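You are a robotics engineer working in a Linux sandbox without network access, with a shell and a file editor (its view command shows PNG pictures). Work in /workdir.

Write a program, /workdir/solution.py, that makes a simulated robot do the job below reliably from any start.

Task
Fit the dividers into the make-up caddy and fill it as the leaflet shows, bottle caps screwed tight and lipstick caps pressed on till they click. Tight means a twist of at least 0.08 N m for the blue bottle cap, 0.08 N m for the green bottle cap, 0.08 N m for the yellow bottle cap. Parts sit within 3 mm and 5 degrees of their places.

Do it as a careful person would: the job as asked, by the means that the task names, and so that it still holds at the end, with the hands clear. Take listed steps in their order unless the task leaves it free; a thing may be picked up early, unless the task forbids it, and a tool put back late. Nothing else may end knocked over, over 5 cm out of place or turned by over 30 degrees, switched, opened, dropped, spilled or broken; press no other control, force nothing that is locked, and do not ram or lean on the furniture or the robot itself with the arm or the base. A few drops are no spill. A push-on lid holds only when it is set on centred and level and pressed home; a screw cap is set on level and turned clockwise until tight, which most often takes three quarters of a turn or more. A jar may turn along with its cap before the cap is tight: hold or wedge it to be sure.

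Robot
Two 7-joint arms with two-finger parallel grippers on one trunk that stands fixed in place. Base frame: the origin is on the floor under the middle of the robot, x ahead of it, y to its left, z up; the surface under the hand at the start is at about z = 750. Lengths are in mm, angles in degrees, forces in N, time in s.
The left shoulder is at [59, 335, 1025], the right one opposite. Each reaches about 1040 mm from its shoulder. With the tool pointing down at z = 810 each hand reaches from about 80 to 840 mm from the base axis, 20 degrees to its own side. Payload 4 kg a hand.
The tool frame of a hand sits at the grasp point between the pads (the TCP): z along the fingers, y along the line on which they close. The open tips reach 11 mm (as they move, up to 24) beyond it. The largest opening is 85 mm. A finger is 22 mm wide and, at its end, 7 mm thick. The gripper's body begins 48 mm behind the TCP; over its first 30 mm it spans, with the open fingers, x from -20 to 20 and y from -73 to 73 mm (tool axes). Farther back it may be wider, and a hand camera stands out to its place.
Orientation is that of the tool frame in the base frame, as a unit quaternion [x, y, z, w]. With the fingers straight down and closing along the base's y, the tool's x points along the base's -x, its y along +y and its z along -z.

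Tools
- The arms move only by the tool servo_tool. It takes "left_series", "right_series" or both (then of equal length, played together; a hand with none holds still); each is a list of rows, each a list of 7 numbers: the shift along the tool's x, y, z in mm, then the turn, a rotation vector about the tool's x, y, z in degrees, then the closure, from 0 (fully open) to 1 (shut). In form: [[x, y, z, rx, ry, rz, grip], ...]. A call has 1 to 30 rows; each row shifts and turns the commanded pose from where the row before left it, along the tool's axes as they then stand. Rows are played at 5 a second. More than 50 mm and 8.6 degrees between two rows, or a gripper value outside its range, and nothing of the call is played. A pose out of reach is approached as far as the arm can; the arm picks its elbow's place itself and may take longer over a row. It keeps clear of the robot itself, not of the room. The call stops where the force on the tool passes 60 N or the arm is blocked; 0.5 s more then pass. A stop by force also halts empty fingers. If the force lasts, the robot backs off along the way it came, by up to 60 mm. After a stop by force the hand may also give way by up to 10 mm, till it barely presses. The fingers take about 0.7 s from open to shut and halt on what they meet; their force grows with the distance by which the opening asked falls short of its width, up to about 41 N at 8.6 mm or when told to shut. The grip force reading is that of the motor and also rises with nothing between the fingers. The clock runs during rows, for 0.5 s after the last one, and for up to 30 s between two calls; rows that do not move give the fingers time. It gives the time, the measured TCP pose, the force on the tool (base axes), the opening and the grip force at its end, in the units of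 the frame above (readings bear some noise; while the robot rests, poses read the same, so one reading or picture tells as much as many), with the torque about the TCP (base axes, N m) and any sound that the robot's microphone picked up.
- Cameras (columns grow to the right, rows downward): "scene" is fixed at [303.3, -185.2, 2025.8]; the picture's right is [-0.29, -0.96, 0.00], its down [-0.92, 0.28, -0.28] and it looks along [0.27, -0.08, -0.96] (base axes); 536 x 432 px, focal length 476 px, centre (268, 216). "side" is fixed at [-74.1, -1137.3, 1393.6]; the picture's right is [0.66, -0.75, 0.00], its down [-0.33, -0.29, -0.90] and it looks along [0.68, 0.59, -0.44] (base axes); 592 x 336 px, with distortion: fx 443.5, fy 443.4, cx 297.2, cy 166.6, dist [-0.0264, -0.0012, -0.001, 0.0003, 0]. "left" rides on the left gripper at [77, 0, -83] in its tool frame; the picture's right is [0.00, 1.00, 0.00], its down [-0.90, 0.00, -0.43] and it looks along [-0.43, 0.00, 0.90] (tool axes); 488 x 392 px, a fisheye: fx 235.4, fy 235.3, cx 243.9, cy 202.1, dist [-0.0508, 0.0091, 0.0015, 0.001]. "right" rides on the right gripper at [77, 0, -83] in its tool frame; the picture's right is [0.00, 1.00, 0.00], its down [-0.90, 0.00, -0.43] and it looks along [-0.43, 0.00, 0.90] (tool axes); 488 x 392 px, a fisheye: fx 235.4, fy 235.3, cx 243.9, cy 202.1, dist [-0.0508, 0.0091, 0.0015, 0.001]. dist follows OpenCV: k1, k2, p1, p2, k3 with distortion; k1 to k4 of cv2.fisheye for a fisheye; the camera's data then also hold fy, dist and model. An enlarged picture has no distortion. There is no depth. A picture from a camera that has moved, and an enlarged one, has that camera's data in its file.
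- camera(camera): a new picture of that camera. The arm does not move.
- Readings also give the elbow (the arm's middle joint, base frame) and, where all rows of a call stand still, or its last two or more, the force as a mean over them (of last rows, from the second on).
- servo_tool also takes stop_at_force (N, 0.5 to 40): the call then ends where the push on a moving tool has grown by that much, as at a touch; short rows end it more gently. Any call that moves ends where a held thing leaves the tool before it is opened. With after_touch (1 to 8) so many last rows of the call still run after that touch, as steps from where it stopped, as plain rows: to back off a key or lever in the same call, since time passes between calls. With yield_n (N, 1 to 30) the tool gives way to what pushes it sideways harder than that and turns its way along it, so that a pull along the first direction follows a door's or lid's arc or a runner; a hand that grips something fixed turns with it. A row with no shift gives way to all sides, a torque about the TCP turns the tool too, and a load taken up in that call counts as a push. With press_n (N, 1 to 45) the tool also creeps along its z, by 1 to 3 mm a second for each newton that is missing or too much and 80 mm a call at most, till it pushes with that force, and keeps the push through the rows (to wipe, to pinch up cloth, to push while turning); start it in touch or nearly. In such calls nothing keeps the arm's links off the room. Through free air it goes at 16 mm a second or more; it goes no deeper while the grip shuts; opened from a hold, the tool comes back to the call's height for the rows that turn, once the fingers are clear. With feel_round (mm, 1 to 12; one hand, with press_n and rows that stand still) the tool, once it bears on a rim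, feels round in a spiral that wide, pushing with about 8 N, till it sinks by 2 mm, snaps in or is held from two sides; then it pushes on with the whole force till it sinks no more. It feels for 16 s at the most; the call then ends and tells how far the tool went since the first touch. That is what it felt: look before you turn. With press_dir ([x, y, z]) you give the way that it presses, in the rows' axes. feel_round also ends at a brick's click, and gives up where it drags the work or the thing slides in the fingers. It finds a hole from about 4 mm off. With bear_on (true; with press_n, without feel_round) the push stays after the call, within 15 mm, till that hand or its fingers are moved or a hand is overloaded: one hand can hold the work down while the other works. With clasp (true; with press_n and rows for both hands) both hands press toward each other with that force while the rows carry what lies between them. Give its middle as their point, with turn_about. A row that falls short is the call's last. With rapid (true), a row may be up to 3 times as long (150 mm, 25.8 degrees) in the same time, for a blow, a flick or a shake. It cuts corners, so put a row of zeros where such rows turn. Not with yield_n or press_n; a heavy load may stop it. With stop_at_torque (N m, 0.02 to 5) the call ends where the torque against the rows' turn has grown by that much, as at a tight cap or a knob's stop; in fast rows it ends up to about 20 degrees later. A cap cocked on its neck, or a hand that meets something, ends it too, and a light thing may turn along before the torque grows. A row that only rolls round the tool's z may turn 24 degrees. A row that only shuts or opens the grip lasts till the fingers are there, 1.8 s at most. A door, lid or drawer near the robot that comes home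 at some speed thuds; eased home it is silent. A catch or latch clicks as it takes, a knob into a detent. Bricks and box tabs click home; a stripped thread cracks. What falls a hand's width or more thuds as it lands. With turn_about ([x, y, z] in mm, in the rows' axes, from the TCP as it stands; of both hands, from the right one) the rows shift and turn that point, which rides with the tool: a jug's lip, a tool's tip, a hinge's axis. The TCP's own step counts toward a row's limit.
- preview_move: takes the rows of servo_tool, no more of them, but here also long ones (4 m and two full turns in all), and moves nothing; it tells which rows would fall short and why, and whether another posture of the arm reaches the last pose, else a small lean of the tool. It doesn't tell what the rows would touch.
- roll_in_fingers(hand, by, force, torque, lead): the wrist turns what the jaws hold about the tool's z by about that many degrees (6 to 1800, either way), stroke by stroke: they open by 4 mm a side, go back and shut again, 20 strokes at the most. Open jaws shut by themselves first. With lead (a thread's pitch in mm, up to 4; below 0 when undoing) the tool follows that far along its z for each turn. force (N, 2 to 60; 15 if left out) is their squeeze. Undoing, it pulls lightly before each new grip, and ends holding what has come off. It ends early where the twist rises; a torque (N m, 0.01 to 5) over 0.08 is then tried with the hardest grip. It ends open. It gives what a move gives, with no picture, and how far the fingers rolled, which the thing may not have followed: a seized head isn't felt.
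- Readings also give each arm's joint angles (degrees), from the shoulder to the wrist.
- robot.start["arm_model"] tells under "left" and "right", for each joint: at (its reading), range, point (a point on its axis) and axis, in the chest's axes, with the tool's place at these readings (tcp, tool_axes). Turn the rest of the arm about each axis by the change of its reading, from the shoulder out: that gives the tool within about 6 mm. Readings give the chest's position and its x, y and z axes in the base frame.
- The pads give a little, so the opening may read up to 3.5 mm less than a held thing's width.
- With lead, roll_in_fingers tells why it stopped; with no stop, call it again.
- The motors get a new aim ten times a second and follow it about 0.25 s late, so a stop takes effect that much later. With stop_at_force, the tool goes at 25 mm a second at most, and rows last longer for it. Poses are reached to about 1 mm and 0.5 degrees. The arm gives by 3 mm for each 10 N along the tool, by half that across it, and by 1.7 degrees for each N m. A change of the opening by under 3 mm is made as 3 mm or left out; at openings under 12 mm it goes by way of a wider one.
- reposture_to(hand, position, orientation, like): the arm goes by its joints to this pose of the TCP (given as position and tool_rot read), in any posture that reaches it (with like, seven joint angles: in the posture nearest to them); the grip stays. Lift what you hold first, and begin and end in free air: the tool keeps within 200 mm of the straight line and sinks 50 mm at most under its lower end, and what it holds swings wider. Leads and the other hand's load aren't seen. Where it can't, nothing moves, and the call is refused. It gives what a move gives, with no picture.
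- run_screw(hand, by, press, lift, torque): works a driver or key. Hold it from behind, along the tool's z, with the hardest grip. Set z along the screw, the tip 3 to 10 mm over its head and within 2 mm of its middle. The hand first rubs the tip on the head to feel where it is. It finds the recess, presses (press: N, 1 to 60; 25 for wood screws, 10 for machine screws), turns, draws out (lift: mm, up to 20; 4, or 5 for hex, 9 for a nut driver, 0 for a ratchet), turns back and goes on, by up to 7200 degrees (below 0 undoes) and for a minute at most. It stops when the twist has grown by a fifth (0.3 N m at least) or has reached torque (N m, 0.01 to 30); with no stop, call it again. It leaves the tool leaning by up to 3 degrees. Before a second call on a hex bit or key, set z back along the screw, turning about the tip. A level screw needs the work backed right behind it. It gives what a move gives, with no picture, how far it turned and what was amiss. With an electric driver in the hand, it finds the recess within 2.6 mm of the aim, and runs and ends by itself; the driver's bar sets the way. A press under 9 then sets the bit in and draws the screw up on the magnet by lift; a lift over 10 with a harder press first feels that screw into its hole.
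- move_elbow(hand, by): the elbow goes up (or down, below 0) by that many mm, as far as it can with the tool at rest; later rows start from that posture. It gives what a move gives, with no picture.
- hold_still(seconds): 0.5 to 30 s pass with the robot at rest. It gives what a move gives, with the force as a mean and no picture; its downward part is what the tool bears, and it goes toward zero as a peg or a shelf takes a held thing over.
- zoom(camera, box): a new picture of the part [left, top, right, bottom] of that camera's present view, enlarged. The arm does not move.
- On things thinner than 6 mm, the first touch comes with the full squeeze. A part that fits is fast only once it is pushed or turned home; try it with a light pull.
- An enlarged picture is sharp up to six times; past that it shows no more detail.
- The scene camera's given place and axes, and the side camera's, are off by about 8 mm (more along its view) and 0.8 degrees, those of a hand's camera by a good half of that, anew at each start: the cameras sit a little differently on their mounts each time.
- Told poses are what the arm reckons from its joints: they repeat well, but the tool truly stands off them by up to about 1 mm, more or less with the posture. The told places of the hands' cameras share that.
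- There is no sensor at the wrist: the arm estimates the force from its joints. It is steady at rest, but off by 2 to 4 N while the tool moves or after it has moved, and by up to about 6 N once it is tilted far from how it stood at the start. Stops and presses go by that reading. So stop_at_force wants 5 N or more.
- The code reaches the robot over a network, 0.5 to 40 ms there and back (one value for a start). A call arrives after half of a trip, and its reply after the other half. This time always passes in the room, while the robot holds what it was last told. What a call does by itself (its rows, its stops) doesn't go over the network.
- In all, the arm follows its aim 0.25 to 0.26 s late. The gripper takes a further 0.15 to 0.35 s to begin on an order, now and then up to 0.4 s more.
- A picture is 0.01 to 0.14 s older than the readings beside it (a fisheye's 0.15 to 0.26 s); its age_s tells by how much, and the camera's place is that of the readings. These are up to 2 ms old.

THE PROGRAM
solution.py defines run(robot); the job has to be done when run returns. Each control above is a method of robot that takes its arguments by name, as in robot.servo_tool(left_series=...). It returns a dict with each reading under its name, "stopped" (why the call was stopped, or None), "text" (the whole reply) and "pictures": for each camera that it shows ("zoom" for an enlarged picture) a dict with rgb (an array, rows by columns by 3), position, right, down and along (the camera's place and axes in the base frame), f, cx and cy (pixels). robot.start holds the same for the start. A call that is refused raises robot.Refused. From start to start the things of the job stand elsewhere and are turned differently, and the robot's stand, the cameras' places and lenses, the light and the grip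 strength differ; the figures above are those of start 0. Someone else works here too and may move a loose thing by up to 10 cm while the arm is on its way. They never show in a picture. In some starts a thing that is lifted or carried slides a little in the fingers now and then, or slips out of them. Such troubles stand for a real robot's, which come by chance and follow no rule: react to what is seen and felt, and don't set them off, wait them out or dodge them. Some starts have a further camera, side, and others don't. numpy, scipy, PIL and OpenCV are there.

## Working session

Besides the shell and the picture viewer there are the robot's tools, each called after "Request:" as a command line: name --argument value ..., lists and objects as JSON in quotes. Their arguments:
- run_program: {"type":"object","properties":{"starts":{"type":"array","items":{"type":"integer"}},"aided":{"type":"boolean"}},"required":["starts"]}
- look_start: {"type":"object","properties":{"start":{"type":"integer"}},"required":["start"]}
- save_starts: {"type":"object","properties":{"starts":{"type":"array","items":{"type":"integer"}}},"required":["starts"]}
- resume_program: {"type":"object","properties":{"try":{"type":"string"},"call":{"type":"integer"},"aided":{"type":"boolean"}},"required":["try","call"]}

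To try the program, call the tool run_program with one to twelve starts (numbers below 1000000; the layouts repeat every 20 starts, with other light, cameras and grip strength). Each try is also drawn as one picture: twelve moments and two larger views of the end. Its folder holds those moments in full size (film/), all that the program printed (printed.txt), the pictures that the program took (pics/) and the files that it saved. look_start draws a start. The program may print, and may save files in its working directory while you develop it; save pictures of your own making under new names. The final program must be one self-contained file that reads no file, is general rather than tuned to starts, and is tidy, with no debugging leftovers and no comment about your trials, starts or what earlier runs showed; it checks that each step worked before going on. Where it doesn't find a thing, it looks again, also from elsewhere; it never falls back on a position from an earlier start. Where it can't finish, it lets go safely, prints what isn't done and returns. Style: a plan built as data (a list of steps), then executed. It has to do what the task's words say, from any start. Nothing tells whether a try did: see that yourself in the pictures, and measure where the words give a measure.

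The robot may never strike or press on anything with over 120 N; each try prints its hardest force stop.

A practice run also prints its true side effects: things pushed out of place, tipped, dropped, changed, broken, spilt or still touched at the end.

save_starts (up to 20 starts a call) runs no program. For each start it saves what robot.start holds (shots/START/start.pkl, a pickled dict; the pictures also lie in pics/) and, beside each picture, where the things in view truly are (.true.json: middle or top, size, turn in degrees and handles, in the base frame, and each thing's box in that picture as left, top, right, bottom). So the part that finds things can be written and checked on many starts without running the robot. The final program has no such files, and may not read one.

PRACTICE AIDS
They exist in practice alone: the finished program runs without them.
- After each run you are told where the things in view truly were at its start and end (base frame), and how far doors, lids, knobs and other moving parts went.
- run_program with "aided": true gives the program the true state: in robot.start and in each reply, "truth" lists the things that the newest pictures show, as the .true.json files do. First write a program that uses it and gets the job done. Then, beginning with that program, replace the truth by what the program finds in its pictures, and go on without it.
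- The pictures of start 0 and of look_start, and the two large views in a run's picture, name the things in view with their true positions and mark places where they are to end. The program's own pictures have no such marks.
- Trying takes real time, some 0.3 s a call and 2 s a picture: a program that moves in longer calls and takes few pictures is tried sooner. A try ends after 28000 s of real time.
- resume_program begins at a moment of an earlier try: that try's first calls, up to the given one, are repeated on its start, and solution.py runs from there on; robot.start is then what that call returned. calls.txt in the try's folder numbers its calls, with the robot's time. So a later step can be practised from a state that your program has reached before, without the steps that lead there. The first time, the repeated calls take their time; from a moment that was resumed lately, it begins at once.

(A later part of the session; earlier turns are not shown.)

```bash
cd /workdir && cat src/f_job.py | head -340
```

```text
# ------------------------------------------------------------------ the plan

FLOOR = 8.0  # the caddy's floor above its foot
BOTTLES = {"blue": -44, "green": 0, "yellow": 44}  # places along the caddy
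LIPSTICKS = {"red": -44, "orange": 0, "purple": 44}
THINGS = {"caddy": ("caddy", "cream"), "rack": ("rack", "wood"), "long divider": ("long divider", "pink"),
          "first short divider": ("short divider", "pink"), "second short divider": ("short divider", "pink"),
          **{f"{c} {kind}": (kind, c) for c in BOTTLES for kind in ("bottle", "bottle cap")},
          **{f"{c} {kind}": (kind, c) for c in LIPSTICKS for kind in ("lipstick", "lipstick cap")}}

# What is done, with which part, to which other thing, and the part's place in that thing's frame.
Step = namedtuple("Step", "action part base place")
PLAN = [
    Step("calibrate_cameras", "the cameras", None, None),
    Step("take_stock", "the desk", None, None),
    Step("set_out", "caddy", None, None),
    Step("slot_in", "long divider", "caddy", shift(0, -5, FLOOR)),
    Step("slot_in", "first short divider", "caddy", shift(-22, 0, FLOOR) @ turn(z=90)),
    Step("slot_in", "second short divider", "caddy", shift(22, 0, FLOOR) @ turn(z=90)),
    *[Step("stand_in", f"{c} bottle", "caddy", shift(x, 17, FLOOR)) for c, x in BOTTLES.items()],
    *[Step("screw_on", f"{c} bottle cap", f"{c} bottle", shift(z=66)) for c in BOTTLES],
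    *[Step("stand_in", f"{c} lipstick", "caddy", shift(x, -22, FLOOR)) for c, x in LIPSTICKS.items()],
    *[Step("press_on", f"{c} lipstick cap", f"{c} lipstick", shift(z=42)) for c in LIPSTICKS],
    Step("look_over", "all parts", "caddy", None)]
TRIES = 10  # for each step

WORK_X = 365.0  # the free strip of desk in front of the mat, where both arms reach straight down
LEANS = (0, 8, -8, 16, -16)
TIGHT = 0.08  # the twist that a bottle cap has to bear
SURPLUS = 0.4  # how much more than that it has to bear in sum over its last strokes, for the reading is noisy


def alike(thing, pose):
    """The poses in which a thing is as good as in this one."""
    turns = {"caddy": (0, 180), "long divider": (0, 180), "short divider": (0,),
             "bottle": SQUARE_ON, "closed bottle": SQUARE_ON}.get(thing.kind, ANY_WAY)
    return [pose @ turn(z=yaw) for yaw in turns]


def nearest_alike(thing, pose):
    """Of those poses, the one that is nearest to how the thing stands."""
    if "lipstick" in thing.kind:
        return pose @ turn(z=heading((inverse(pose) @ thing.pose)[:, 0]))
    return min(alike(thing, pose), key=lambda other: np.linalg.norm(rotation_vector(inverse(other) @ thing.pose)))


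def upright(thing, height):
    return shift(*thing.centre[:2], height) @ turn(z=heading(thing.pose[:, 0]))


def misfit(thing, pose):
    """How far a thing is from a pose, as a share of the 3 mm and 5 degrees that are allowed."""
    pose = nearest_alike(thing, pose)
    return max(np.linalg.norm(carry(pose, thing.middle) - thing.centre) / 3,
               np.linalg.norm(rotation_vector(inverse(pose) @ thing.pose)) / 5)


# ------------------------------------------------------------------ knowing where things are

class Lookout:
    """What is known of the things on the desk, and the ways of finding out."""

    def __init__(self, robot):
        self.arms = [Arm(robot, "left"), Arm(robot, "right")]
        self.things = {name: Thing(*what) for name, what in THINGS.items()}
        self.caddy = self.things["caddy"]
        self.mat, self.out, self.searches = None, set(self.arms), 0

    def use(self, arm):
        """Make room for this arm by parking the other."""
        for other in self.out - {arm}:
            other.park()
        self.out = {arm} - {None}
        return arm

    def park(self):
        self.use(None)

    def holder(self, thing):
        return next((arm for arm in self.arms if arm.held is thing), None)

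    def others(self, thing=None):
        return [t for t in self.things.values() if t.pose is not None and t is not thing and not self.holder(t)]

    def bodies_near(self, thing):
        return [t.body() for t in self.others(thing) if np.linalg.norm(t.centre - thing.centre) < 130]

    def set_pose(self, thing, pose):
        """Record a thing's pose; what stands in or on it goes along."""
        thing.pose = pose
        if thing.base:
            thing.place = inverse(thing.base.pose) @ pose
        for other in self.things.values():
            if other.base is thing:
                self.set_pose(other, pose @ other.place)

    def calibrate_cameras(self, *_):
        for arm in self.arms:
            self.use(arm).grip(Arm.SPAN)
            for x, y in ((350, 100), (330, 160), (370, 60)):
                arm.travel(tool_pose((x, y * arm.side, 830), 90 * arm.side, 33))
                match, arm.white = calibrate(arm.picture((124, 192, 364, 382)))
                arm.mount = match.pose
                if match.score > 0.8:
                    break
            else:
                raise Fault(f"the {arm.name} camera cannot be calibrated")

    def wide_view(self, arm, tool):
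        self.use(arm).travel(tool)
        if not arm.held:
            arm.grip(Arm.SPAN)
        return arm.look()

    def survey(self, views):
        """Wide views of the whole mat, from in front and from above, and later on of the free desk;
        from elsewhere each time."""
        aside = 40 * np.sin(2 * self.searches)
        self.searches += 1
        views = views + [self.wide_view(arm, tool_pose((480, y * arm.side - 20 + aside, 960), 30 * arm.side, -20))
                         for arm in self.arms[::-1] for y in (230, 60)]
        mat = self.mat or Survey(views).mat
        if mat is None:
            raise Fault("the mat is not to be seen")
        views += [self.wide_view(arm, tool_pose((*carry(mat.pose, (-30, y * arm.side + aside, 0))[:2], 960), 180, 15))
                  for arm in self.arms for y in (80, 260)]
        if self.mat:
            views += [self.wide_view(arm, tool_pose((WORK_X + aside, y * arm.side, 940), 90 * arm.side, 10))
                      for arm in self.arms[::-1] for y in (260, 90)]
        return Survey(views, self.mat)

    def find(self, thing, survey, least, thorough):
        """Look for a thing in a survey; one that is not seen there keeps its pose."""
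        shapes = [thing] + [Thing("full rack", "wood")] * (thing.kind == "rack")
        likely = [] if thing.pose is None else [shift(z=min(MAT_Z + 2 - thing.lowest(thing.pose), 0)) @ thing.pose]
        match = best_of(survey.find(shape, self.others(thing), likely, thorough) for shape in shapes)
        if match.score < (0.6 if thing is self.caddy and likely else least):
            return False
        thing.pose, thing.checked = match.pose, False
        self.settle(thing)
        thing.steady &= thing is self.caddy or not thorough
        return True

    def find_all(self, views=(), wanted=None):
        survey = self.survey(list(views))
        self.mat = self.arms[0].mat = self.arms[1].mat = survey.mat
        for thing in self.things.values():
            if not (thing.base or self.holder(thing) or self.find(thing, survey, 0.25, thing is wanted)):
                thing.pose = thing.pose if thing is self.caddy else None

    def look_round(self, thing, least):
        """Look for a thing and its neighbours round where it is thought to be. Returns the views and the outcome."""
        spot = np.r_[thing.centre[:2], MAT_Z]
        self.searches += 1
        views = [self.wide_view(*self.vantage(spot, spot + 70 * level(angle) + 200 * UP))
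                 for angle in 50 * self.searches + np.array([0, 120, 240])]
        survey = Survey(views, self.mat, spot)
        for other in self.others(thing):
            if not other.base and other.size[0] < 130 and np.linalg.norm(other.centre - spot) < 120:
                self.find(other, survey, 0.6, False)
        return views, self.find(thing, survey, least, True)

    def find_again(self, thing, everywhere):
        """Look for a thing round where it was last, and then, if need be, everywhere."""
        views, found = ([], False) if thing.pose is None else self.look_round(thing, 0.7)
        if everywhere or not found:
            self.find_all(views, thing)
            if thing.pose is not None:
                self.look_round(thing, 0.6)

    def settle(self, thing):
        """Take a thing that stands in the rack, well on the mat or well off it to be exactly upright."""
        foot, rack = thing.pose[:3, 3], self.things["rack"]
        in_rack = "divider" in thing.kind and rack.pose is not None and rack.gap(foot) < 0
        height = MAT_Z + 6 if in_rack else self.mat.support(foot)
        level_ground = thing.size[0] > 50 or abs(self.mat.margin(foot)) > 0.7 * thing.size[0]
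        thing.steady = thing.tilt < 13 and level_ground and abs(foot[2] - height) < 5
        self.set_pose(thing, upright(thing, height) if thing.steady else thing.pose)

    def measure(self, thing, views, spread=SLIDING, reaches=(6, 3, 1.5, 1)):
        """Fit a resting thing afresh, unless others hide it; less of it has to show in the caddy."""
        others, points = self.bodies_near(thing), carry(thing.pose, thing.skin[::10])
        if all(view.shows(points, others).mean() < 0.25 for view in views):
            return 0
        match = fit(resting(thing, spread=spread), views, others, reaches)
        if match.score < (0.35 if thing.base else 0.5):
            thing.refuted.append(thing.pose)
            raise Fault(f"the {thing} is not where it was", thing)
        self.set_pose(thing, match.pose)
        return match.score

    def vantage(self, point, eye):
        """The arm and pose that best bring a camera to eye, looking at the point."""
        options = []
        for arm, yaw, lean in itertools.product(self.arms, range(0, 360, 20), range(-15, 50, 15)):
            tool = tool_pose((0, 0, 0), yaw, lean)
            tool = arm.aloft(shift(*eye - carry(tool, CAMERA_MOUNT[:3, 3])) @ tool)
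            for back in (0, 80, 160):
                nearer = shift(*back * unit((arm.shoulder - eye) * (1, 1, 0))) @ tool
                aside = angle_between(carry(inverse(nearer @ CAMERA_MOUNT), point), np.array([0, -0.25, 1]))
                change = np.linalg.norm(rotation_vector(inverse(arm.pose) @ tool))
                cost = arm.strain(nearer) + (aside / 18) ** 2 + change / 60 + 2 * (arm not in self.out) + back / 10
                options.append((cost, arm, nearer))
        cost, arm, tool = min(options, key=lambda option: option[0])
        if cost == np.inf:
            raise Fault("no camera can be brought there")
        return arm, tool

    def close_up(self, thing, offset, *also):
        """A close-up of a thing, and maybe of others with it, from that offset."""
        arm, tool = self.vantage(thing.centre, thing.centre + offset)
        self.use(arm).travel(tool)
        return arm.look(np.vstack([carry(t.pose, t.corners) for t in (thing, *also)]))

    def examine(self, thing):
        """Measure a thing that may lie or lean from three sides, and see which way round it is.
        If it looks just the same resting level on the mat or the desk, that is how it rests."""
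        if not thing.steady:
            ahead = heading(thing.centre) + 25 * np.sin(self.searches)
            views = [self.close_up(thing, 70 * level(ahead + angle) + 160 * UP) for angle in (70, 180, 290)]
            top = np.array([0, 0, thing.size[2]])
            plumb = shift(*carry(thing.pose, top)) @ thing.levelled() @ shift(*-top)
            matches = [above_desk(thing, fit(resting(thing, pose, LOOSE), views, self.bodies_near(thing)))
                       for pose in (thing.pose, plumb, thing.pose @ thing.flipped())]
            thing.pose = max(matches, key=lambda match: match.score - 0.08 * (match is matches[-1])).pose
            score = self.measure(thing, views, LOOSE)
            flat = shift(*thing.centre[:2]) @ thing.rested(thing.levelled(), self.mat.support(thing.centre))
            match = fit(resting(thing, flat), views, self.bodies_near(thing))
            ground = min(self.mat.support(corner) for corner in carry(thing.pose, thing.corners))
            lifted = shift(z=max(ground - thing.lowest(thing.pose), 0)) @ thing.pose
            thing.pose = match.pose if match.score > score - 0.08 else lifted
        thing.checked = self.orient(thing) if "cap" in thing.kind or "divider" in thing.kind else True

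    def orient(self, thing):
        """Find out which way round a caddy, a divider or a cap is, by facing its marks. Returns whether they show."""
        facing = thing.pose[:3, 1 if "divider" in thing.kind else 2]
        facing = facing * (1, 1, 0) * np.sign(facing @ ((WORK_X, 0, 2000) - thing.centre))
        views = []
        for ahead, aside in ((140, 15), (120, -45), (-140, 45)):
            views.append(self.close_up(thing, ahead * facing + aside * thing.pose[:3, 0] + 165 * UP))
            self.measure(thing, views[::-1])
            pose = right_way_round(thing, views, self.bodies_near(thing))
            if pose is not None:
                self.set_pose(thing, pose)
                return True
        return False

    def inspect(self, *parts):
        """Measure the caddy and a part or a row of parts in it, from above on two sides."""
        middle = (np.mean([part.centre for part in parts], 0) - self.caddy.centre) * (1, 1, 0)
        side = self.caddy.pose[:3, 1 if parts[0].kind == "long divider" else 0]
        views = [self.close_up(self.caddy, middle + aside * side + 185 * UP, *parts) for aside in (-45, 45)]
        self.measure_caddy(views)
        for part in parts:
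            self.measure_part(part, views)

    def measure_caddy(self, views):
        """The caddy may have been pushed round by the work."""
        last = self.caddy.pose
        starts = [last] + [shift(*part.centre) @ turn(z=angle) @ shift(*-part.centre) @ last
                           for part in self.others() if part.kind == "closed bottle" for angle in (-8, -16, -24)]
        best = Match(last, 0)
        for start in starts:
            if best.score < 0.75:
                self.set_pose(self.caddy, start)
                best = best_of([best, fit(resting(self.caddy), views, self.bodies_near(self.caddy))])
        self.set_pose(self.caddy, best.pose if best.score > 0.55 else last)
        if best.score <= 0.55:
            raise Fault("the caddy is not where it was", self.caddy)

    def measure_part(self, part, views):
        """Of a divider only the top edge stands out in the caddy. Other parts may lean in their cells,
        and a bottle may have turned with its cap."""
        self.set_pose(part, upright(part, self.caddy.pose[2, 3] + FLOOR))
        others = self.bodies_near(part)
        if "divider" in part.kind:
            top = Thing(part.kind, part.colour)
            top.solids[0].clear_above = 30
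            match = fit(Guess(top, part.pose, part.pose @ shift(z=36), (1, 2, 3, 0.01, 1.5, 3)), views, others)
        else:
            match = fit_glossy(resting(part), views, others)
        if match.score < 0.8 and part.kind == "closed bottle":
            match = best_of([match, fit_glossy(resting(part, part.pose @ turn(z=-20)), views, others)])
        if match.score < 0.55 and "divider" not in part.kind:
            leaning = best_of(fit(resting(part, part.pose @ shift(z=30) @ turn(*12 * level(angle)) @ shift(z=-28),
                                          (5, 5, 1, 8, 8, 8)), views, others) for angle in SQUARE_ON)
            match = leaning if leaning.score > match.score + 0.15 else match
        if match.score < 0.45:
            part.base = None
            raise Fault(f"the {part} is not in its place", part)
        self.set_pose(part, match.pose)


# ------------------------------------------------------------------ taking and putting

class Handler(Lookout):
    """The ways of moving things."""

    def plan(self, thing, grips, leans, goals, liking=lambda arm, tool: 0, arms=None, limit=45):
        obstacles = np.vstack([carry(other.pose, other.skin) for other in self.others(thing)])
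        return choose_transfer(arms or self.arms, thing, grips.get(thing.kind, []), leans, goals, obstacles, self.mat,
                               lambda arm, tool: liking(arm, tool) + 0.7 * (arm not in self.out), limit)

    def take(self, thing, transfer, lift=25):
        if transfer is None:
            raise Fault(f"there is no way to take the {thing}", thing)
        self.lay_aside()
        arm, opening = self.use(transfer.arm), transfer.opening
        arm.grip(opening)
        tool = thing.pose @ transfer.grasp
        tips = carry(tool, [(x, y, fingertip(opening)) for x in (-11, 11) for y in (-opening / 2, opening / 2)])
        between_pads = UP - tool[:3, 1] * tool[2, 1]
        height = carry(thing.pose, thing.skin)[:, 2].max() + 10 - tips[:, 2].min()
        back = shift(*between_pads / between_pads[2] * np.clip(height, 25, 90))
        arm.travel(back @ tool)
        self.measure(thing, [arm.look(carry(thing.pose, thing.corners))], SEATED if thing.base else SLIDING)
        arm.move(back @ thing.pose @ transfer.grasp)
        self.pinch(thing, transfer)
        arm.move(shift(z=lift) @ arm.pose, 8)
        return arm

    @staticmethod
    def pinch(thing, transfer):
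        """Bring the open fingers round a thing and shut them on it; back out if it is not there."""
        arm, start, tool = transfer.arm, transfer.arm.pose, thing.pose @ transfer.grasp
        arm.feel(tool, 5, 10)
        if np.linalg.norm(arm.pose[:3, 3] - tool[:3, 3]) < 3.5:
            arm.grip(transfer.width - 9)
        if abs(arm.opening - transfer.width) > 3:
            thing.fumbled.append(tool)
            arm.grip(transfer.opening)
            arm.move(start, 10)
            raise Fault(f"the {thing} is not between the fingers", thing)
        hold, planned = inverse(arm.pose) @ thing.pose, inverse(transfer.grasp)
        arm.hold = shift(hold[0, 3] - planned[0, 3], 0, hold[2, 3] - planned[2, 3]) @ planned
        arm.held, arm.width, arm.loose = thing, transfer.width, transfer.opening
        thing.base, thing.refuted, thing.fumbled, thing.steady, thing.checked = None, [], [], False, False
```

```bash
cd /workdir && cat src/f_job.py | tail -n +341
```

```text
    def check_load(self, arm, limit=np.inf):
        """Measure how the load lies in the fingers: it may have slid down, and swung if it is held off its middle.
        Returns the score; or None, and nothing is noted, if it seems to have shifted by more than the limit."""
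        thing, matches = arm.held, []
        view = arm.look(carry(thing.pose, np.vstack([thing.corners, thing.corners - 12 * UP])), at_load=True)
        arm.keep_hold()
        pads, expected = arm.pose @ shift(z=fingertip(arm.opening) - PAD_INSET), arm.pose @ arm.hold
        lever = abs(np.cross(thing.centre - pads[:3, 3], UP) @ pads[:3, 1])
        spread = (0.7, 0.3, 1, 0.4, min(0.5 + lever / 6, 3), 0.4)
        for drops in ((0, 3.5, 7), (10.5, 14, 17.5, 21)):
            matches += [fit(Guess(thing, shift(z=-drop) @ expected, pads, spread), [view], self.bodies_near(thing),
                            (3, 1.5, 1, 0.7), any_colour=thing.kind == "lipstick cap") for drop in drops]
            match = max(matches, key=lambda match: match.score + 0.1 * (match is matches[0]))
            if match.score > 0.8:
                break
        if np.linalg.norm(carry(match.pose - expected, thing.corners), axis=1).max() > limit:
            return None
        arm.hold, thing.pose = inverse(arm.pose) @ match.pose, match.pose
        return match.score

    def make_sure_of_load(self, arm):
        """The same over the bare desk, where the load has to show plainly."""
        if self.check_load(arm) < 0.45:
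            raise Fault(f"the {arm.held} has shifted in the fingers", arm.held)

    def release(self, arm, base=None):
        thing = arm.held
        arm.let_go()
        thing.base, thing.checked = base, base is not None
        self.set_pose(thing, thing.pose)
        arm.rise()

    def put_down(self, arm, goal):
        thing = arm.held
        arm.travel(shift(z=28) @ goal @ inverse(arm.hold))
        self.make_sure_of_load(arm)
        arm.move(shift(z=20) @ goal @ inverse(arm.hold))
        self.lower(arm, goal @ inverse(arm.hold))
        self.release(arm)
        thing.pose = goal
        self.settle(thing)

    def lay_aside(self):
        """Let go of whatever is held on the free desk, however it may lie in the fingers."""
        for arm in self.arms:
            if thing := arm.held:
                spot = min(self.free_spots(thing), key=lambda spot: np.linalg.norm(spot[:3, 3] - arm.shoulder))
                tool = tool_pose(spot[:3, 3] + 20 * UP, 130 * arm.side)
                self.use(arm).travel(arm.aloft(tool))
                arm.feel(tool, 3, 7)
                self.release(arm)
                thing.pose = shift(z=DESK_Z - thing.lowest(thing.pose)) @ thing.pose
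                self.settle(thing)

    def free_spots(self, thing):
        spots = [np.array([WORK_X, y, DESK_Z]) for y in (170, -170, 230, -230)]
        return [shift(*spot) for spot in spots if all(t.gap(spot + 10 * UP) > 50 for t in self.others(thing))][:2]

    def bring_near(self, thing):
        """Put a thing on the free desk: standing if that can be done in one go, or else lying with its top
        away from the robot, ready to be stood up, or else as it is."""
        def turned(attitudes, yaws=range(0, 360, 30)):
            return [turn(z=yaw) @ attitude for attitude in attitudes for yaw in yaws]

        if "divider" in thing.kind:
            choices = [turned(turn(x=angle) for angle in angles) for angles in ((-90, 90), (-135, -45, 45, 135))]
        else:
            lying = [turn(y=90) @ turn(z=yaw) for yaw in MOVING_GRIPS[thing.kind][0].yaws]
            choices = [turned([np.eye(4)]), turned(lying, range(-60, 61, 30))]
        tries = [(MOVING_GRIPS, limit, attitudes) for limit in (45, 100) for attitudes in choices]
        for grips, limit, attitudes in tries + [(CRAMPED_GRIPS, 400, turned([np.eye(4), thing.levelled()]))]:
            goals = [spot @ thing.rested(attitude, 0) for spot in self.free_spots(thing) for attitude in attitudes]
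            transfer = self.plan(thing, grips, range(-180, 180, 10), goals, limit=limit,
                                 liking=lambda arm, tool: 3 * (tool[1, 3] * arm.side < 0))
            if transfer:
                break
        self.put_down(self.take(thing, transfer), transfer.goal)

    def hand_over(self, divider, first, goals):
        """Pick a flat divider up by its edges and pass it to the other hand, which takes it by its faces."""
        giver = self.take(divider, first)
        giver.travel(first.goal @ inverse(giver.hold))
        self.make_sure_of_load(giver)
        second = self.plan(divider, WORKING_GRIPS, [0], goals, arms=[arm for arm in self.arms if arm is not giver])
        if second is None:
            raise Fault(f"the {divider} cannot be passed on", divider)
        self.out.add(second.arm)
        second.arm.grip(second.opening)
        second.arm.travel(divider.pose @ second.grasp @ shift(z=-60))
        self.pinch(divider, second)
        giver.let_go()
        giver.move(giver.pose @ shift(z=-60), 15)
        return second

    def fetch(self, part, goals, leans, **options):
        """Have a part in a hand, held so that it can be put at one of the goals. Returns that transfer."""
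        meetings = [shift(430, y, 890) @ turn(x=lean) @ turn(z=yaw) @ shift(*-part.middle)
                    for y in (-140, 140) for lean in (-45, 45) for yaw in (0, 180)]
        for _ in range(4):
            if not part.checked:
                self.examine(part)
            if part.checked:
                if transfer := self.plan(part, WORKING_GRIPS, leans, goals, **options):
                    self.take(part, transfer)
                    return transfer
                if transfer := self.plan(part, PASSING_GRIPS, range(-30, 31, 10), meetings,
                                         liking=lambda arm, tool: 0 if tool[1, 2] * arm.side < 0 else np.inf):
                    return self.hand_over(part, transfer, goals)
            self.bring_near(part)
        raise Fault(f"there is no good grip on the {part}", part)

    def line_up(self, part, base, place, leans, rise, **options):
        """Hold a part straight above its place. Returns the arm and the tool's pose at that place."""
        if part.pose is None:
            raise Fault(f"the {part} is not to be seen", part)
        if not self.holder(part):
            transfer = self.fetch(part, alike(part, base.pose @ place), leans, **options)
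            transfer.arm.aim = inverse(base.pose) @ transfer.goal
        arm = self.holder(part)

        def tool():
            return base.pose @ arm.aim @ inverse(arm.hold)

        for last in (False, False, True):
            self.use(arm).travel(arm.aloft(shift(*tool()[:2, 0] * -55) @ tool()))
            self.make_sure_of_load(arm)
            first = arm.look(carry(base.pose, base.corners))
            self.measure(base, [first])
            arm.travel(shift(z=rise) @ tool())
            if last or self.check_load(arm, limit=2) is not None:
                break
        self.measure(base, [arm.look(carry(base.pose, base.corners)), first], reaches=(3, 1.5, 1))
        arm.move(shift(z=rise - 4) @ tool(), within=0.8)
        return arm, tool()

    def lower(self, arm, goal):
        """Lower the load till it touches. Returns how far above the goal it has stopped."""
        if not arm.feel(shift(z=6) @ goal, 3, 10):
            arm.feel(shift(z=-4) @ goal, 1.5, 7)
        return arm.pose[2, 3] - goal[2, 3]


# ------------------------------------------------------------------ the steps

class Job(Handler):
    """The steps of the plan, each of which raises a Fault unless it has worked."""

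    def __init__(self, robot):
        super().__init__(robot)
        self.done = set()  # the parts whose steps are done

    def name(self, thing):
        return next(name for name, other in self.things.items() if other is thing)

    def take_stock(self, *_):
        """Find all things; one that is not seen now is looked for again when its turn comes."""
        self.find_all()

    def set_out(self, caddy, *_):
        """Bring the caddy to where both hands can work in it, and see which way round it is."""
        if caddy.pose is None:
            raise Fault("the caddy is not to be seen", caddy)
        goals = alike(caddy, shift(WORK_X, 0, DESK_Z) @ turn(z=90))
        if self.holder(caddy):
            self.put_down(self.holder(caddy), nearest_alike(caddy, goals[0]))
        elif not caddy.steady or misfit(caddy, goals[0]) > 5:
            transfer = self.plan(caddy, WORKING_GRIPS, LEANS + (24, -24), goals, limit=400)
            self.put_down(self.take(caddy, transfer), transfer.goal)
        if not self.orient(caddy):
            raise Fault("cannot tell which way round the caddy is", caddy)

    def slot_in(self, divider, caddy, place):
        if divider.pose is None:
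            divider.pose = caddy.pose @ place  # unseen elsewhere, it can only be there
        if self.holder(divider) or misfit(divider, caddy.pose @ place) > 0.8:
            arm, goal = self.line_up(divider, caddy, place, LEANS, 44)
            if self.lower(arm, goal) > 2:
                arm.press(14, feel_round=3)
                if self.lower(arm, goal) > 10:
                    raise Fault(f"the {divider} does not go in")
            self.release(arm, caddy)
        divider.base = caddy
        self.set_pose(divider, nearest_alike(divider, caddy.pose @ place))
        self.inspect(divider)
        if misfit(divider, caddy.pose @ place) > 0.8:
            raise Fault(f"the {divider} is not home")

    def stand_in(self, part, caddy, place):
        if part.pose is None:
            part.pose = caddy.pose @ place  # unseen elsewhere, it can only be there
        if self.holder(part) or part.tilt > 6 or misfit(part, caddy.pose @ place) > 6:
            arm, goal = self.line_up(part, caddy, place, LEANS[:3], 46)
            if self.lower(arm, goal) > 10:
                raise Fault(f"the {part} does not go in")
            self.release(arm, caddy)
        part.base, part.place = caddy, inverse(caddy.pose) @ part.pose
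        for allowed in (0.55, 0.6, 0.65, 0.7):
            self.inspect(part)
            if misfit(part, caddy.pose @ place) < allowed:
                return
            if part.tilt > 6:
                raise Fault(f"the {part} leans in its cell")
            self.nudge(part, nearest_alike(part, caddy.pose @ place))
        raise Fault(f"the {part} does not stay in its place")

    def nudge(self, part, goal):
        arm = self.take(part, self.plan(part, WORKING_GRIPS, LEANS[:3], [goal]), 2)
        arm.move(shift(z=4) @ goal @ inverse(arm.hold), within=0.8)
        arm.feel(shift(z=-3) @ goal @ inverse(arm.hold), 1.5, 6)
        self.release(arm, self.caddy)

    def close(self, base, cap):
        """From now on the two are one thing, which has to be set right in its cell again."""
        self.done = (self.done | {self.name(cap)}) - {self.name(base)}
        del self.things[self.name(cap)]
        base.become("closed " + base.kind)

    def set_on(self, cap, base, place, rise, **options):
        """Have a cap in the hand and resting on its base. Returns the arm and the tool's pose at the place."""
        if cap.base:
            arm = self.take(cap, self.plan(cap, WORKING_GRIPS, [0], [cap.pose], **options), 0)
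            return arm, shift(z=(base.pose @ place)[2, 3] - cap.pose[2, 3]) @ arm.pose
        arm, goal = self.line_up(cap, base, place, [0], rise, **options)
        arm.clicked = False
        if self.lower(arm, goal) > 5:
            arm.press(10, feel_round=3)
        if arm.pose[2, 3] - goal[2, 3] > 5:
            raise Fault(f"the {cap} does not go on")
        return arm, goal

    def screw_on(self, cap, bottle, place):
        arm, _ = self.set_on(cap, bottle, place, 20, liking=lambda arm, tool: (150 - arm.twist(tool)) / 60)
        arm.let_go()
        cap.base = bottle
        self.set_pose(cap, cap.pose)
        spot = carry(cap.pose, WORKING_GRIPS[cap.kind][0].spot) + UP * (fingertip(26) - PAD_INSET - 2)
        surplus = 0
        for _ in range(20):
            tool = tool_pose(spot, yaw_and_lean(arm.pose)[0])
            if arm.twist(tool) < (-115 if surplus > 0.1 else -55):
                arm.travel(tool_pose(spot, heading(spot - arm.shoulder) + 180 + 150))
            else:
                arm.move(tool)
            surplus = max(surplus + self.tighten(arm, min(100, 160 + arm.twist(arm.pose))) - TIGHT, 0)
            if surplus > SURPLUS:
                self.close(bottle, cap)
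                return arm.rise()
        raise Fault(f"the {cap} does not get tight")

    @staticmethod
    def tighten(arm, angle):
        """Turn a cap by one stroke, pressing the caddy down. Returns the twist that it bears at the end,
        which is what the reading drops by as the fingers open."""
        arm.grip(0)
        if arm.roll(angle, 8, press_n=12, stop_at_torque=0.25):
            arm.press(12)
            arm.roll(10, 5, press_n=12)
        loaded = arm.torque
        arm.grip(arm.opening + 8)
        free = arm.torque
        arm.steps([shift(z=-6)])
        return loaded - (free + arm.torque) / 2

    def press_on(self, cap, lipstick, place):
        arm, _ = self.set_on(cap, lipstick, place, 40)
        for force in (12, 20, 28):
            if not arm.clicked:
                arm.press(force)
        if not arm.clicked:
            raise Fault(f"the {cap} does not click")
        arm.let_go()
        self.close(lipstick, cap)
        arm.rise()

    def look_over(self, _, caddy, *__):
        """Make sure that the later work has left all bottles and lipsticks in their places."""
        steps = [step for step in PLAN if step.action == "stand_in"]
        for row in (steps[:3], steps[3:]):
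            self.inspect(*(self.things[step.part] for step in row))
        astray = {step.part for step in steps if misfit(self.things[step.part], caddy.pose @ step.place) > 0.7}
        if astray:
            self.done -= astray
            raise Fault("out of place: " + ", ".join(astray))

    def perform(self, step):
        getattr(self, step.action)(self.things.get(step.part), self.things.get(step.base), step.place)
        self.done.add(step.part)

    def recover(self, step, faults):
        """Get the hands clear after the last of a step's faults, and find what has gone missing."""
        for arm in self.out:
            arm.wait()
            arm.keep_hold()
            arm.rise()
        thing, repeats = getattr(faults[-1], "missing", None), sum(str(f) == str(faults[-1]) for f in faults[:-1])
        if (thing and self.holder(thing)) or (thing is None and repeats):
            self.lay_aside()
        if thing is None:
            return
        if thing is not self.caddy:
            self.done.discard(self.name(thing))
        if thing.base and (self.name(thing) != step.part or not repeats):
            thing = self.caddy
        thing.base = None
        self.find_again(thing, everywhere=repeats > 1)


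def run(robot):
    job, faults, stuck = Job(robot), {step.part: [] for step in PLAN}, False
    step = PLAN[0]
    while (left := [other for other in PLAN if other.part not in job.done]) and len(faults[step.part]) < TRIES:
        step = step if stuck else left[0]
        try:
            if stuck:
                job.recover(step, faults[step.part])
            else:
                job.perform(step)
            stuck = False
        except Exception as fault:  # whatever it is, the hands have to come clear
            print(f"{step.part}: {fault}")
            faults[step.part].append(fault)
            stuck = True
    for ending in (job.lay_aside, job.park):
        try:
            ending()
        except (Fault, robot.Refused) as fault:
            print(fault)
    print("Not done: " + ", ".join(step.part for step in left) if left else "The caddy is filled.")
```

Request:
run_program --starts '[501,502,503,504,505,507,508,509]'

```text
start 501: the program ran to its end; ended at 1272 s after 862 calls; force stops 0; side effects: none; picture: runs/056_start501/film.png
truly, at the start (base frame, mm): cream make-up caddy middle [598.0, 24.0, 775.0], turned -89.0 degrees; long pink divider middle [689.0, 318.0, 780.0], turned -89.0 degrees; short pink divider middle [690.0, 270.0, 780.0], turned -89.0 degrees; short pink divider middle [690.0, 222.0, 780.0], turned -89.0 degrees; red lipstick middle [576.0, 224.0, 791.0], turned -169.0 degrees; orange lipstick middle [750.0, 357.0, 791.0], turned -142.0 degrees; purple lipstick middle [751.0, 128.0, 791.0], turned 20.0 degrees; blue lotion bottle middle [759.0, -125.0, 792.0], turned -16.0 degrees; green lotion bottle middle [503.0, -114.0, 792.0], turned -119.0 degrees; yellow lotion bottle middle [549.0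, -228.0, 792.0], turned -123.0 degrees; red lipstick cap middle [661.0, -184.0, 773.0], turned -22.0 degrees; orange lipstick cap middle [762.0, -183.0, 773.0], turned 29.0 degrees; purple lipstick cap middle [672.0, 37.0, 773.0], turned 1.0 degrees; blue bottle cap middle [508.0, -25.0, 766.0], turned 76.0 degrees; green bottle cap middle [497.0, 33.0, 766.0], turned 44.0 degrees; yellow bottle cap middle [691.0, 122.0, 766.0], turned -76.0 degrees
truly, at the end (base frame, mm): cream make-up caddy middle [364.0, 2.0, 769.0], turned -94.0 degrees; long pink divider middle [359.0, 2.0, 776.0], turned 176.0 degrees; short pink divider middle [362.0, -20.0, 776.0], turned -94.0 degrees; short pink divider middle [366.0, 24.0, 776.0], turned -94.0 degrees; red lipstick middle [346.0, 48.0, 793.0], turned 136.0 degrees; orange lipstick middle [343.0, 3.0, 793.0], turned -167.0 degrees; purple lipstick middle [340.0, -41.0, 793.0], turned 32.0 degrees; blue lotion bottle middle [385.0, 44.0, 794.0], turned 85.0 degrees; green lotion bottle middle [381.0, 0.0, 794.0], turned -5.0 degrees; yellow lotion bottle middle [377.0, -44.0, 794.0], turned -5.0 degrees; red lipstick cap middle [346.0, 48.0, 818.0], turned 5.0 degrees; orange lipstick cap middle [343.0, 3.0, 818.0], turned 71.0 degrees; purple lipstick cap middle [340.0, -41.0, 818.0], turned -31.0 degrees; blue bottle cap middle [385.0, 44.0, 830.0], turned -118.0 degrees; green bottle cap middle [381.0, 0.0, 830.0], turned 136.0 degrees; yellow bottle cap middle [377.0, -44.0, 830.0], turned -24.0 degrees
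caddy: the cream caddy is not where it was
green bottle: the green bottle does not go in
The caddy is filled.

start 502: the program ran to its end; ended at 1323 s after 884 calls; force stops 0; side effects: none; picture: runs/056_start502/film.png
truly, at the start (base frame, mm): cream make-up caddy middle [551.0, 0.0, 775.0], turned 133.0 degrees; long pink divider middle [693.0, 282.0, 780.0], turned -87.0 degrees; short pink divider middle [695.0, 234.0, 780.0], turned -87.0 degrees; short pink divider middle [698.0, 186.0, 780.0], turned -87.0 degrees; red lipstick middle [577.0, 156.0, 791.0], turned 76.0 degrees; orange lipstick middle [626.0, 207.0, 791.0], turned -155.0 degrees; purple lipstick middle [524.0, 303.0, 791.0], turned -10.0 degrees; blue lotion bottle middle [666.0, -139.0, 792.0], turned 37.0 degrees; green lotion bottle middle [771.0, -167.0, 792.0], turned 152.0 degrees; yellow lotion bottle middle [772.0, 143.0, 792.0], turned -134.0 degrees; red lipstick cap middle [798.0, -338.0, 773.0], turned -176.0 degrees; orange lipstick cap middle [700.0, -197.0, 773.0], turned 36.0 degrees; purple lipstick cap middle [727.0, -271.0, 773.0], turned 9.0 degrees; blue bottle cap middle [514.0, -281.0, 766.0], turned 130.0 degrees; green bottle cap middle [523.0, -163.0, 766.0], turned -106.0 degrees; yellow bottle cap middle [510.0, -213.0, 766.0], turned 163.0 degrees
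truly, at the end (base frame, mm): cream make-up caddy middle [366.0, 1.0, 769.0], turned 89.0 degrees; long pink divider middle [371.0, 1.0, 776.0], turned 179.0 degrees; short pink divider middle [366.0, 23.0, 776.0], turned 89.0 degrees; short pink divider middle [366.0, -21.0, 776.0], turned 89.0 degrees; red lipstick middle [388.0, -43.0, 793.0], turned 82.0 degrees; orange lipstick middle [389.0, 2.0, 793.0], turned -146.0 degrees; purple lipstick middle [388.0, 45.0, 793.0], turned 8.0 degrees; blue lotion bottle middle [348.0, -42.0, 794.0], turned 179.0 degrees; green lotion bottle middle [349.0, 2.0, 794.0], turned 0.0 degrees; yellow lotion bottle middle [350.0, 46.0, 794.0], turned -90.0 degrees; red lipstick cap middle [388.0, -43.0, 818.0], turned 101.0 degrees; orange lipstick cap middle [389.0, 2.0, 818.0], turned 64.0 degrees; purple lipstick cap middle [388.0, 45.0, 818.0], turned 166.0 degrees; blue bottle cap middle [348.0, -42.0, 830.0], turned -84.0 degrees; green bottle cap middle [349.0, 2.0, 830.0], turned 16.0 degrees; yellow bottle cap middle [350.0, 46.0, 830.0], turned -54.0 degrees
first short divider: the pink short divider has slipped from the fingers
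red lipstick cap: the red lipstick cap is not where it was
The caddy is filled.

start 503: the program ran to its end; ended at 1184 s after 817 calls; force stops 0; side effects: none; picture: runs/056_start503/film.png
truly, at the start (base frame, mm): cream make-up caddy middle [606.0, -26.0, 775.0], turned -87.0 degrees; long pink divider middle [688.0, 271.0, 780.0], turned -87.0 degrees; short pink divider middle [690.0, 223.0, 780.0], turned -87.0 degrees; short pink divider middle [692.0, 175.0, 780.0], turned -87.0 degrees; red lipstick middle [613.0, 88.0, 791.0], turned 90.0 degrees; orange lipstick middle [761.0, 173.0, 791.0], turned -129.0 degrees; purple lipstick middle [512.0, 160.0, 791.0], turned -177.0 degrees; blue lotion bottle middle [693.0, 7.0, 792.0], turned 40.0 degrees; green lotion bottle middle [751.0, -4.0, 792.0], turned -179.0 degrees; yellow lotion bottle middle [509.0, -126.0, 792.0], turned -89.0 degrees; red lipstick cap middle [508.0, -57.0, 773.0], turned 111.0 degrees; orange lipstick cap middle [719.0, -332.0, 773.0], turned -152.0 degrees; purple lipstick cap middle [634.0, -199.0, 773.0], turned 174.0 degrees; blue bottle cap middle [558.0, -185.0, 766.0], turned -66.0 degrees; green bottle cap middle [568.0, 81.0, 766.0], turned -109.0 degrees; yellow bottle cap middle [487.0, -14.0, 766.0], turned -103.0 degrees
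truly, at the end (base frame, mm): cream make-up caddy middle [370.0, 0.0, 769.0], turned -94.0 degrees; long pink divider middle [365.0, 1.0, 776.0], turned 176.0 degrees; short pink divider middle [369.0, -21.0, 776.0], turned -94.0 degrees; short pink divider middle [372.0, 23.0, 776.0], turned -94.0 degrees; red lipstick middle [352.0, 45.0, 793.0], turned -156.0 degrees; orange lipstick middle [348.0, 2.0, 793.0], turned -123.0 degrees; purple lipstick middle [345.0, -42.0, 793.0], turned 155.0 degrees; blue lotion bottle middle [390.0, 44.0, 794.0], turned -4.0 degrees; green lotion bottle middle [389.0, 0.0, 794.0], turned -95.0 degrees; yellow lotion bottle middle [385.0, -46.0, 794.0], turned -4.0 degrees; red lipstick cap middle [352.0, 45.0, 818.0], turned 81.0 degrees; orange lipstick cap middle [348.0, 2.0, 818.0], turned -144.0 degrees; purple lipstick cap middle [345.0, -42.0, 818.0], turned -48.0 degrees; blue bottle cap middle [390.0, 44.0, 830.0], turned 110.0 degrees; green bottle cap middle [389.0, 0.0, 830.0], turned -47.0 degrees; yellow bottle cap middle [385.0, -46.0, 830.0], turned -34.0 degrees
The caddy is filled.

start 504: the program ran to its end; ended at 1367 s after 926 calls; force stops 0; side effects: none; picture: runs/056_start504/film.png
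truly, at the start (base frame, mm): cream make-up caddy middle [644.0, -97.0, 775.0], turned 12.0 degrees; long pink divider middle [714.0, 240.0, 780.0], turned -90.0 degrees; short pink divider middle [714.0, 192.0, 780.0], turned -90.0 degrees; short pink divider middle [714.0, 144.0, 780.0], turned -90.0 degrees; red lipstick middle [504.0, 45.0, 791.0], turned 77.0 degrees; orange lipstick middle [508.0, 170.0, 791.0], turned 18.0 degrees; purple lipstick middle [525.0, -43.0, 791.0], turned 24.0 degrees; blue lotion bottle middle [620.0, -220.0, 792.0], turned 73.0 degrees; green lotion bottle middle [780.0, -273.0, 792.0], turned -5.0 degrees; yellow lotion bottle middle [680.0, 66.0, 792.0], turned -109.0 degrees; red lipstick cap middle [732.0, -311.0, 773.0], turned -84.0 degrees; orange lipstick cap middle [826.0, -344.0, 767.0], turned -86.0 degrees; purple lipstick cap middle [645.0, -340.0, 773.0], turned 147.0 degrees; blue bottle cap middle [737.0, 31.0, 766.0], turned -169.0 degrees; green bottle cap middle [787.0, 158.0, 766.0], turned 11.0 degrees; yellow bottle cap middle [531.0, -283.0, 766.0], turned -31.0 degrees
truly, at the end (base frame, mm): cream make-up caddy middle [366.0, 3.0, 769.0], turned 89.0 degrees; long pink divider middle [371.0, 3.0, 776.0], turned 179.0 degrees; short pink divider middle [367.0, 24.0, 776.0], turned 89.0 degrees; short pink divider middle [366.0, -19.0, 776.0], turned 89.0 degrees; red lipstick middle [386.0, -42.0, 793.0], turned 85.0 degrees; orange lipstick middle [389.0, 2.0, 793.0], turned 19.0 degrees; purple lipstick middle [389.0, 46.0, 793.0], turned 45.0 degrees; blue lotion bottle middle [348.0, -40.0, 794.0], turned 89.0 degrees; green lotion bottle middle [349.0, 3.0, 794.0], turned 89.0 degrees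; yellow lotion bottle middle [350.0, 48.0, 794.0], turned -91.0 degrees; red lipstick cap middle [386.0, -42.0, 818.0], turned -48.0 degrees; orange lipstick cap middle [389.0, 2.0, 818.0], turned 16.0 degrees; purple lipstick cap middle [389.0, 46.0, 818.0], turned -100.0 degrees; blue bottle cap middle [348.0, -40.0, 830.0], turned 44.0 degrees; green bottle cap middle [349.0, 3.0, 830.0], turned -94.0 degrees; yellow bottle cap middle [350.0, 48.0, 830.0], turned 78.0 degrees
purple lipstick cap: the purple lipstick cap is not where it was
The caddy is filled.

start 505: the program ran to its end; ended at 1222 s after 836 calls; force stops 0; side effects: none; picture: runs/056_start505/film.png
truly, at the start (base frame, mm): cream make-up caddy middle [635.0, -91.0, 775.0], turned 99.0 degrees; long pink divider middle [699.0, 153.0, 780.0], turned -89.0 degrees; short pink divider middle [700.0, 105.0, 780.0], turned -89.0 degrees; short pink divider middle [701.0, 57.0, 780.0], turned -89.0 degrees; red lipstick middle [604.0, -200.0, 791.0], turned -164.0 degrees; orange lipstick middle [528.0, 64.0, 791.0], turned 80.0 degrees; purple lipstick middle [533.0, 204.0, 791.0], turned -48.0 degrees; blue lotion bottle middle [626.0, -311.0, 792.0], turned -99.0 degrees; green lotion bottle middle [532.0, -426.0, 792.0], turned -137.0 degrees; yellow lotion bottle middle [758.0, -28.0, 792.0], turned -104.0 degrees; red lipstick cap middle [531.0, -488.0, 773.0], turned -102.0 degrees; orange lipstick cap middle [695.0, -252.0, 773.0], turned 122.0 degrees; purple lipstick cap middle [513.0, -183.0, 773.0], turned -129.0 degrees; blue bottle cap middle [530.0, -275.0, 766.0], turned -133.0 degrees; green bottle cap middle [682.0, -376.0, 766.0], turned -176.0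 degrees; yellow bottle cap middle [511.0, -20.0, 766.0], turned -138.0 degrees
truly, at the end (base frame, mm): cream make-up caddy middle [365.0, -1.0, 769.0], turned 89.0 degrees; long pink divider middle [371.0, -2.0, 776.0], turned 179.0 degrees; short pink divider middle [366.0, 20.0, 776.0], turned 89.0 degrees; short pink divider middle [365.0, -24.0, 776.0], turned 89.0 degrees; red lipstick middle [386.0, -47.0, 793.0], turned -144.0 degrees; orange lipstick middle [388.0, -2.0, 793.0], turned -34.0 degrees; purple lipstick middle [388.0, 43.0, 793.0], turned 38.0 degrees; blue lotion bottle middle [346.0, -45.0, 794.0], turned -1.0 degrees; green lotion bottle middle [349.0, -1.0, 794.0], turned -1.0 degrees; yellow lotion bottle middle [349.0, 43.0, 794.0], turned 178.0 degrees; red lipstick cap middle [386.0, -47.0, 818.0], turned -97.0 degrees; orange lipstick cap middle [388.0, -2.0, 818.0], turned 170.0 degrees; purple lipstick cap middle [388.0, 43.0, 818.0], turned -4.0 degrees; blue bottle cap middle [346.0, -45.0, 830.0], turned 25.0 degrees; green bottle cap middle [349.0, -1.0, 830.0], turned -61.0 degrees; yellow bottle cap middle [349.0, 43.0, 830.0], turned -18.0 degrees
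The caddy is filled.

start 507: the program ran to its end; ended at 1349 s after 911 calls; force stops 0; side effects: none; picture: runs/056_start507/film.png
truly, at the start (base frame, mm): cream make-up caddy middle [613.0, 119.0, 775.0], turned -80.0 degrees; long pink divider middle [758.0, 319.0, 780.0], turned -90.0 degrees; short pink divider middle [758.0, 271.0, 780.0], turned -90.0 degrees; short pink divider middle [758.0, 223.0, 780.0], turned -90.0 degrees; red lipstick middle [833.0, 84.0, 791.0], turned -136.0 degrees; orange lipstick middle [590.0, -41.0, 791.0], turned 157.0 degrees; purple lipstick middle [651.0, 246.0, 791.0], turned -100.0 degrees; blue lotion bottle middle [870.0, -310.0, 789.0], turned 53.0 degrees; green lotion bottle middle [557.0, -164.0, 792.0], turned -73.0 degrees; yellow lotion bottle middle [723.0, -240.0, 792.0], turned 49.0 degrees; red lipstick cap middle [635.0, -209.0, 773.0], turned 104.0 degrees; orange lipstick cap middle [700.0, -100.0, 773.0], turned -134.0 degrees; purple lipstick cap middle [567.0, -228.0, 773.0], turned -133.0 degrees; blue bottle cap middle [751.0, 100.0, 766.0], turned -57.0 degrees; green bottle cap middle [646.0, -103.0, 766.0], turned 99.0 degrees; yellow bottle cap middle [835.0, -201.0, 766.0], turned -63.0 degrees
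truly, at the end (base frame, mm): cream make-up caddy middle [368.0, 0.0, 769.0], turned -90.0 degrees; long pink divider middle [363.0, 1.0, 776.0], turned -180.0 degrees; short pink divider middle [368.0, -21.0, 776.0], turned -90.0 degrees; short pink divider middle [368.0, 23.0, 776.0], turned -90.0 degrees; red lipstick middle [347.0, 45.0, 793.0], turned -2.0 degrees; orange lipstick middle [347.0, -1.0, 793.0], turned 130.0 degrees; purple lipstick middle [347.0, -44.0, 793.0], turned -142.0 degrees; blue lotion bottle middle [386.0, 45.0, 794.0], turned 180.0 degrees; green lotion bottle middle [386.0, 0.0, 794.0], turned 89.0 degrees; yellow lotion bottle middle [385.0, -44.0, 794.0], turned 179.0 degrees; red lipstick cap middle [347.0, 45.0, 818.0], turned -20.0 degrees; orange lipstick cap middle [347.0, -1.0, 818.0], turned -134.0 degrees; purple lipstick cap middle [347.0, -44.0, 818.0], turned -99.0 degrees; blue bottle cap middle [386.0, 45.0, 830.0], turned 75.0 degrees; green bottle cap middle [386.0, 0.0, 830.0], turned -144.0 degrees; yellow bottle cap middle [385.0, -44.0, 830.0], turned 48.0 degrees
green bottle: the green bottle has slipped from the fingers
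The caddy is filled.

start 508: the program ran to its end; ended at 1266 s after 844 calls; force stops 0; side effects: none; picture: runs/056_start508/film.png
truly, at the start (base frame, mm): cream make-up caddy middle [566.0, -127.0, 775.0], turned 106.0 degrees; long pink divider middle [739.0, 242.0, 780.0], turned -87.0 degrees; short pink divider middle [742.0, 194.0, 780.0], turned -87.0 degrees; short pink divider middle [744.0, 146.0, 780.0], turned -87.0 degrees; red lipstick middle [570.0, 53.0, 791.0], turned -57.0 degrees; orange lipstick middle [816.0, 14.0, 791.0], turned 13.0 degrees; purple lipstick middle [543.0, 200.0, 791.0], turned 31.0 degrees; blue lotion bottle middle [706.0, -93.0, 792.0], turned -23.0 degrees; green lotion bottle middle [713.0, -249.0, 792.0], turned 18.0 degrees; yellow lotion bottle middle [802.0, -299.0, 792.0], turned -166.0 degrees; red lipstick cap middle [725.0, -309.0, 773.0], turned -18.0 degrees; orange lipstick cap middle [682.0, 102.0, 773.0], turned 150.0 degrees; purple lipstick cap middle [568.0, -393.0, 773.0], turned -57.0 degrees; blue bottle cap middle [730.0, 49.0, 766.0], turned 138.0 degrees; green bottle cap middle [833.0, -35.0, 766.0], turned 12.0 degrees; yellow bottle cap middle [717.0, -146.0, 766.0], turned 45.0 degrees
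truly, at the end (base frame, mm): cream make-up caddy middle [366.0, 1.0, 769.0], turned 89.0 degrees; long pink divider middle [371.0, 1.0, 776.0], turned 179.0 degrees; short pink divider middle [366.0, -22.0, 776.0], turned 90.0 degrees; short pink divider middle [366.0, 22.0, 776.0], turned 89.0 degrees; red lipstick middle [388.0, -43.0, 793.0], turned -49.0 degrees; orange lipstick middle [387.0, 0.0, 793.0], turned 29.0 degrees; purple lipstick middle [388.0, 44.0, 793.0], turned 39.0 degrees; blue lotion bottle middle [349.0, -44.0, 794.0], turned 90.0 degrees; green lotion bottle middle [348.0, 1.0, 794.0], turned 179.0 degrees; yellow lotion bottle middle [350.0, 45.0, 794.0], turned 89.0 degrees; red lipstick cap middle [388.0, -43.0, 818.0], turned -36.0 degrees; orange lipstick cap middle [387.0, 0.0, 818.0], turned 119.0 degrees; purple lipstick cap middle [388.0, 44.0, 818.0], turned -112.0 degrees; blue bottle cap middle [349.0, -44.0, 830.0], turned -136.0 degrees; green bottle cap middle [348.0, 1.0, 830.0], turned 165.0 degrees; yellow bottle cap middle [350.0, 45.0, 830.0], turned 163.0 degrees
The caddy is filled.

start 509: the program ran to its end; ended at 1296 s after 876 calls; force stops 0; side effects: none; picture: runs/056_start509/film.png
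truly, at the start (base frame, mm): cream make-up caddy middle [646.0, 1.0, 775.0], turned 71.0 degrees; long pink divider middle [695.0, 350.0, 780.0], turned -87.0 degrees; short pink divider middle [697.0, 302.0, 780.0], turned -87.0 degrees; short pink divider middle [699.0, 254.0, 780.0], turned -87.0 degrees; red lipstick middle [505.0, 153.0, 791.0], turned 156.0 degrees; orange lipstick middle [756.0, 185.0, 791.0], turned -73.0 degrees; purple lipstick middle [524.0, 98.0, 791.0], turned 103.0 degrees; blue lotion bottle middle [523.0, -217.0, 792.0], turned 117.0 degrees; green lotion bottle middle [622.0, -273.0, 792.0], turned 117.0 degrees; yellow lotion bottle middle [682.0, -172.0, 792.0], turned 38.0 degrees; red lipstick cap middle [680.0, -265.0, 773.0], turned -175.0 degrees; orange lipstick cap middle [749.0, -4.0, 773.0], turned 152.0 degrees; purple lipstick cap middle [752.0, -67.0, 773.0], turned -132.0 degrees; blue bottle cap middle [587.0, 211.0, 766.0], turned -40.0 degrees; green bottle cap middle [688.0, -110.0, 766.0], turned -138.0 degrees; yellow bottle cap middle [529.0, 247.0, 766.0], turned -131.0 degrees
truly, at the end (base frame, mm): cream make-up caddy middle [366.0, 1.0, 769.0], turned 89.0 degrees; long pink divider middle [372.0, 0.0, 776.0], turned 179.0 degrees; short pink divider middle [367.0, 22.0, 776.0], turned 89.0 degrees; short pink divider middle [366.0, -22.0, 776.0], turned 89.0 degrees; red lipstick middle [388.0, -44.0, 793.0], turned 176.0 degrees; orange lipstick middle [388.0, 0.0, 793.0], turned 110.0 degrees; purple lipstick middle [390.0, 45.0, 793.0], turned 77.0 degrees; blue lotion bottle middle [350.0, -43.0, 794.0], turned -91.0 degrees; green lotion bottle middle [349.0, 2.0, 794.0], turned -91.0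 degrees; yellow lotion bottle middle [351.0, 45.0, 794.0], turned 179.0 degrees; red lipstick cap middle [388.0, -44.0, 818.0], turned -149.0 degrees; orange lipstick cap middle [388.0, 0.0, 818.0], turned -12.0 degrees; purple lipstick cap middle [390.0, 45.0, 818.0], turned 21.0 degrees; blue bottle cap middle [350.0, -43.0, 830.0], turned -4.0 degrees; green bottle cap middle [349.0, 2.0, 830.0], turned -18.0 degrees; yellow bottle cap middle [351.0, 45.0, 830.0], turned -96.0 degrees
caddy: the cream caddy is not where it was
The caddy is filled.
```

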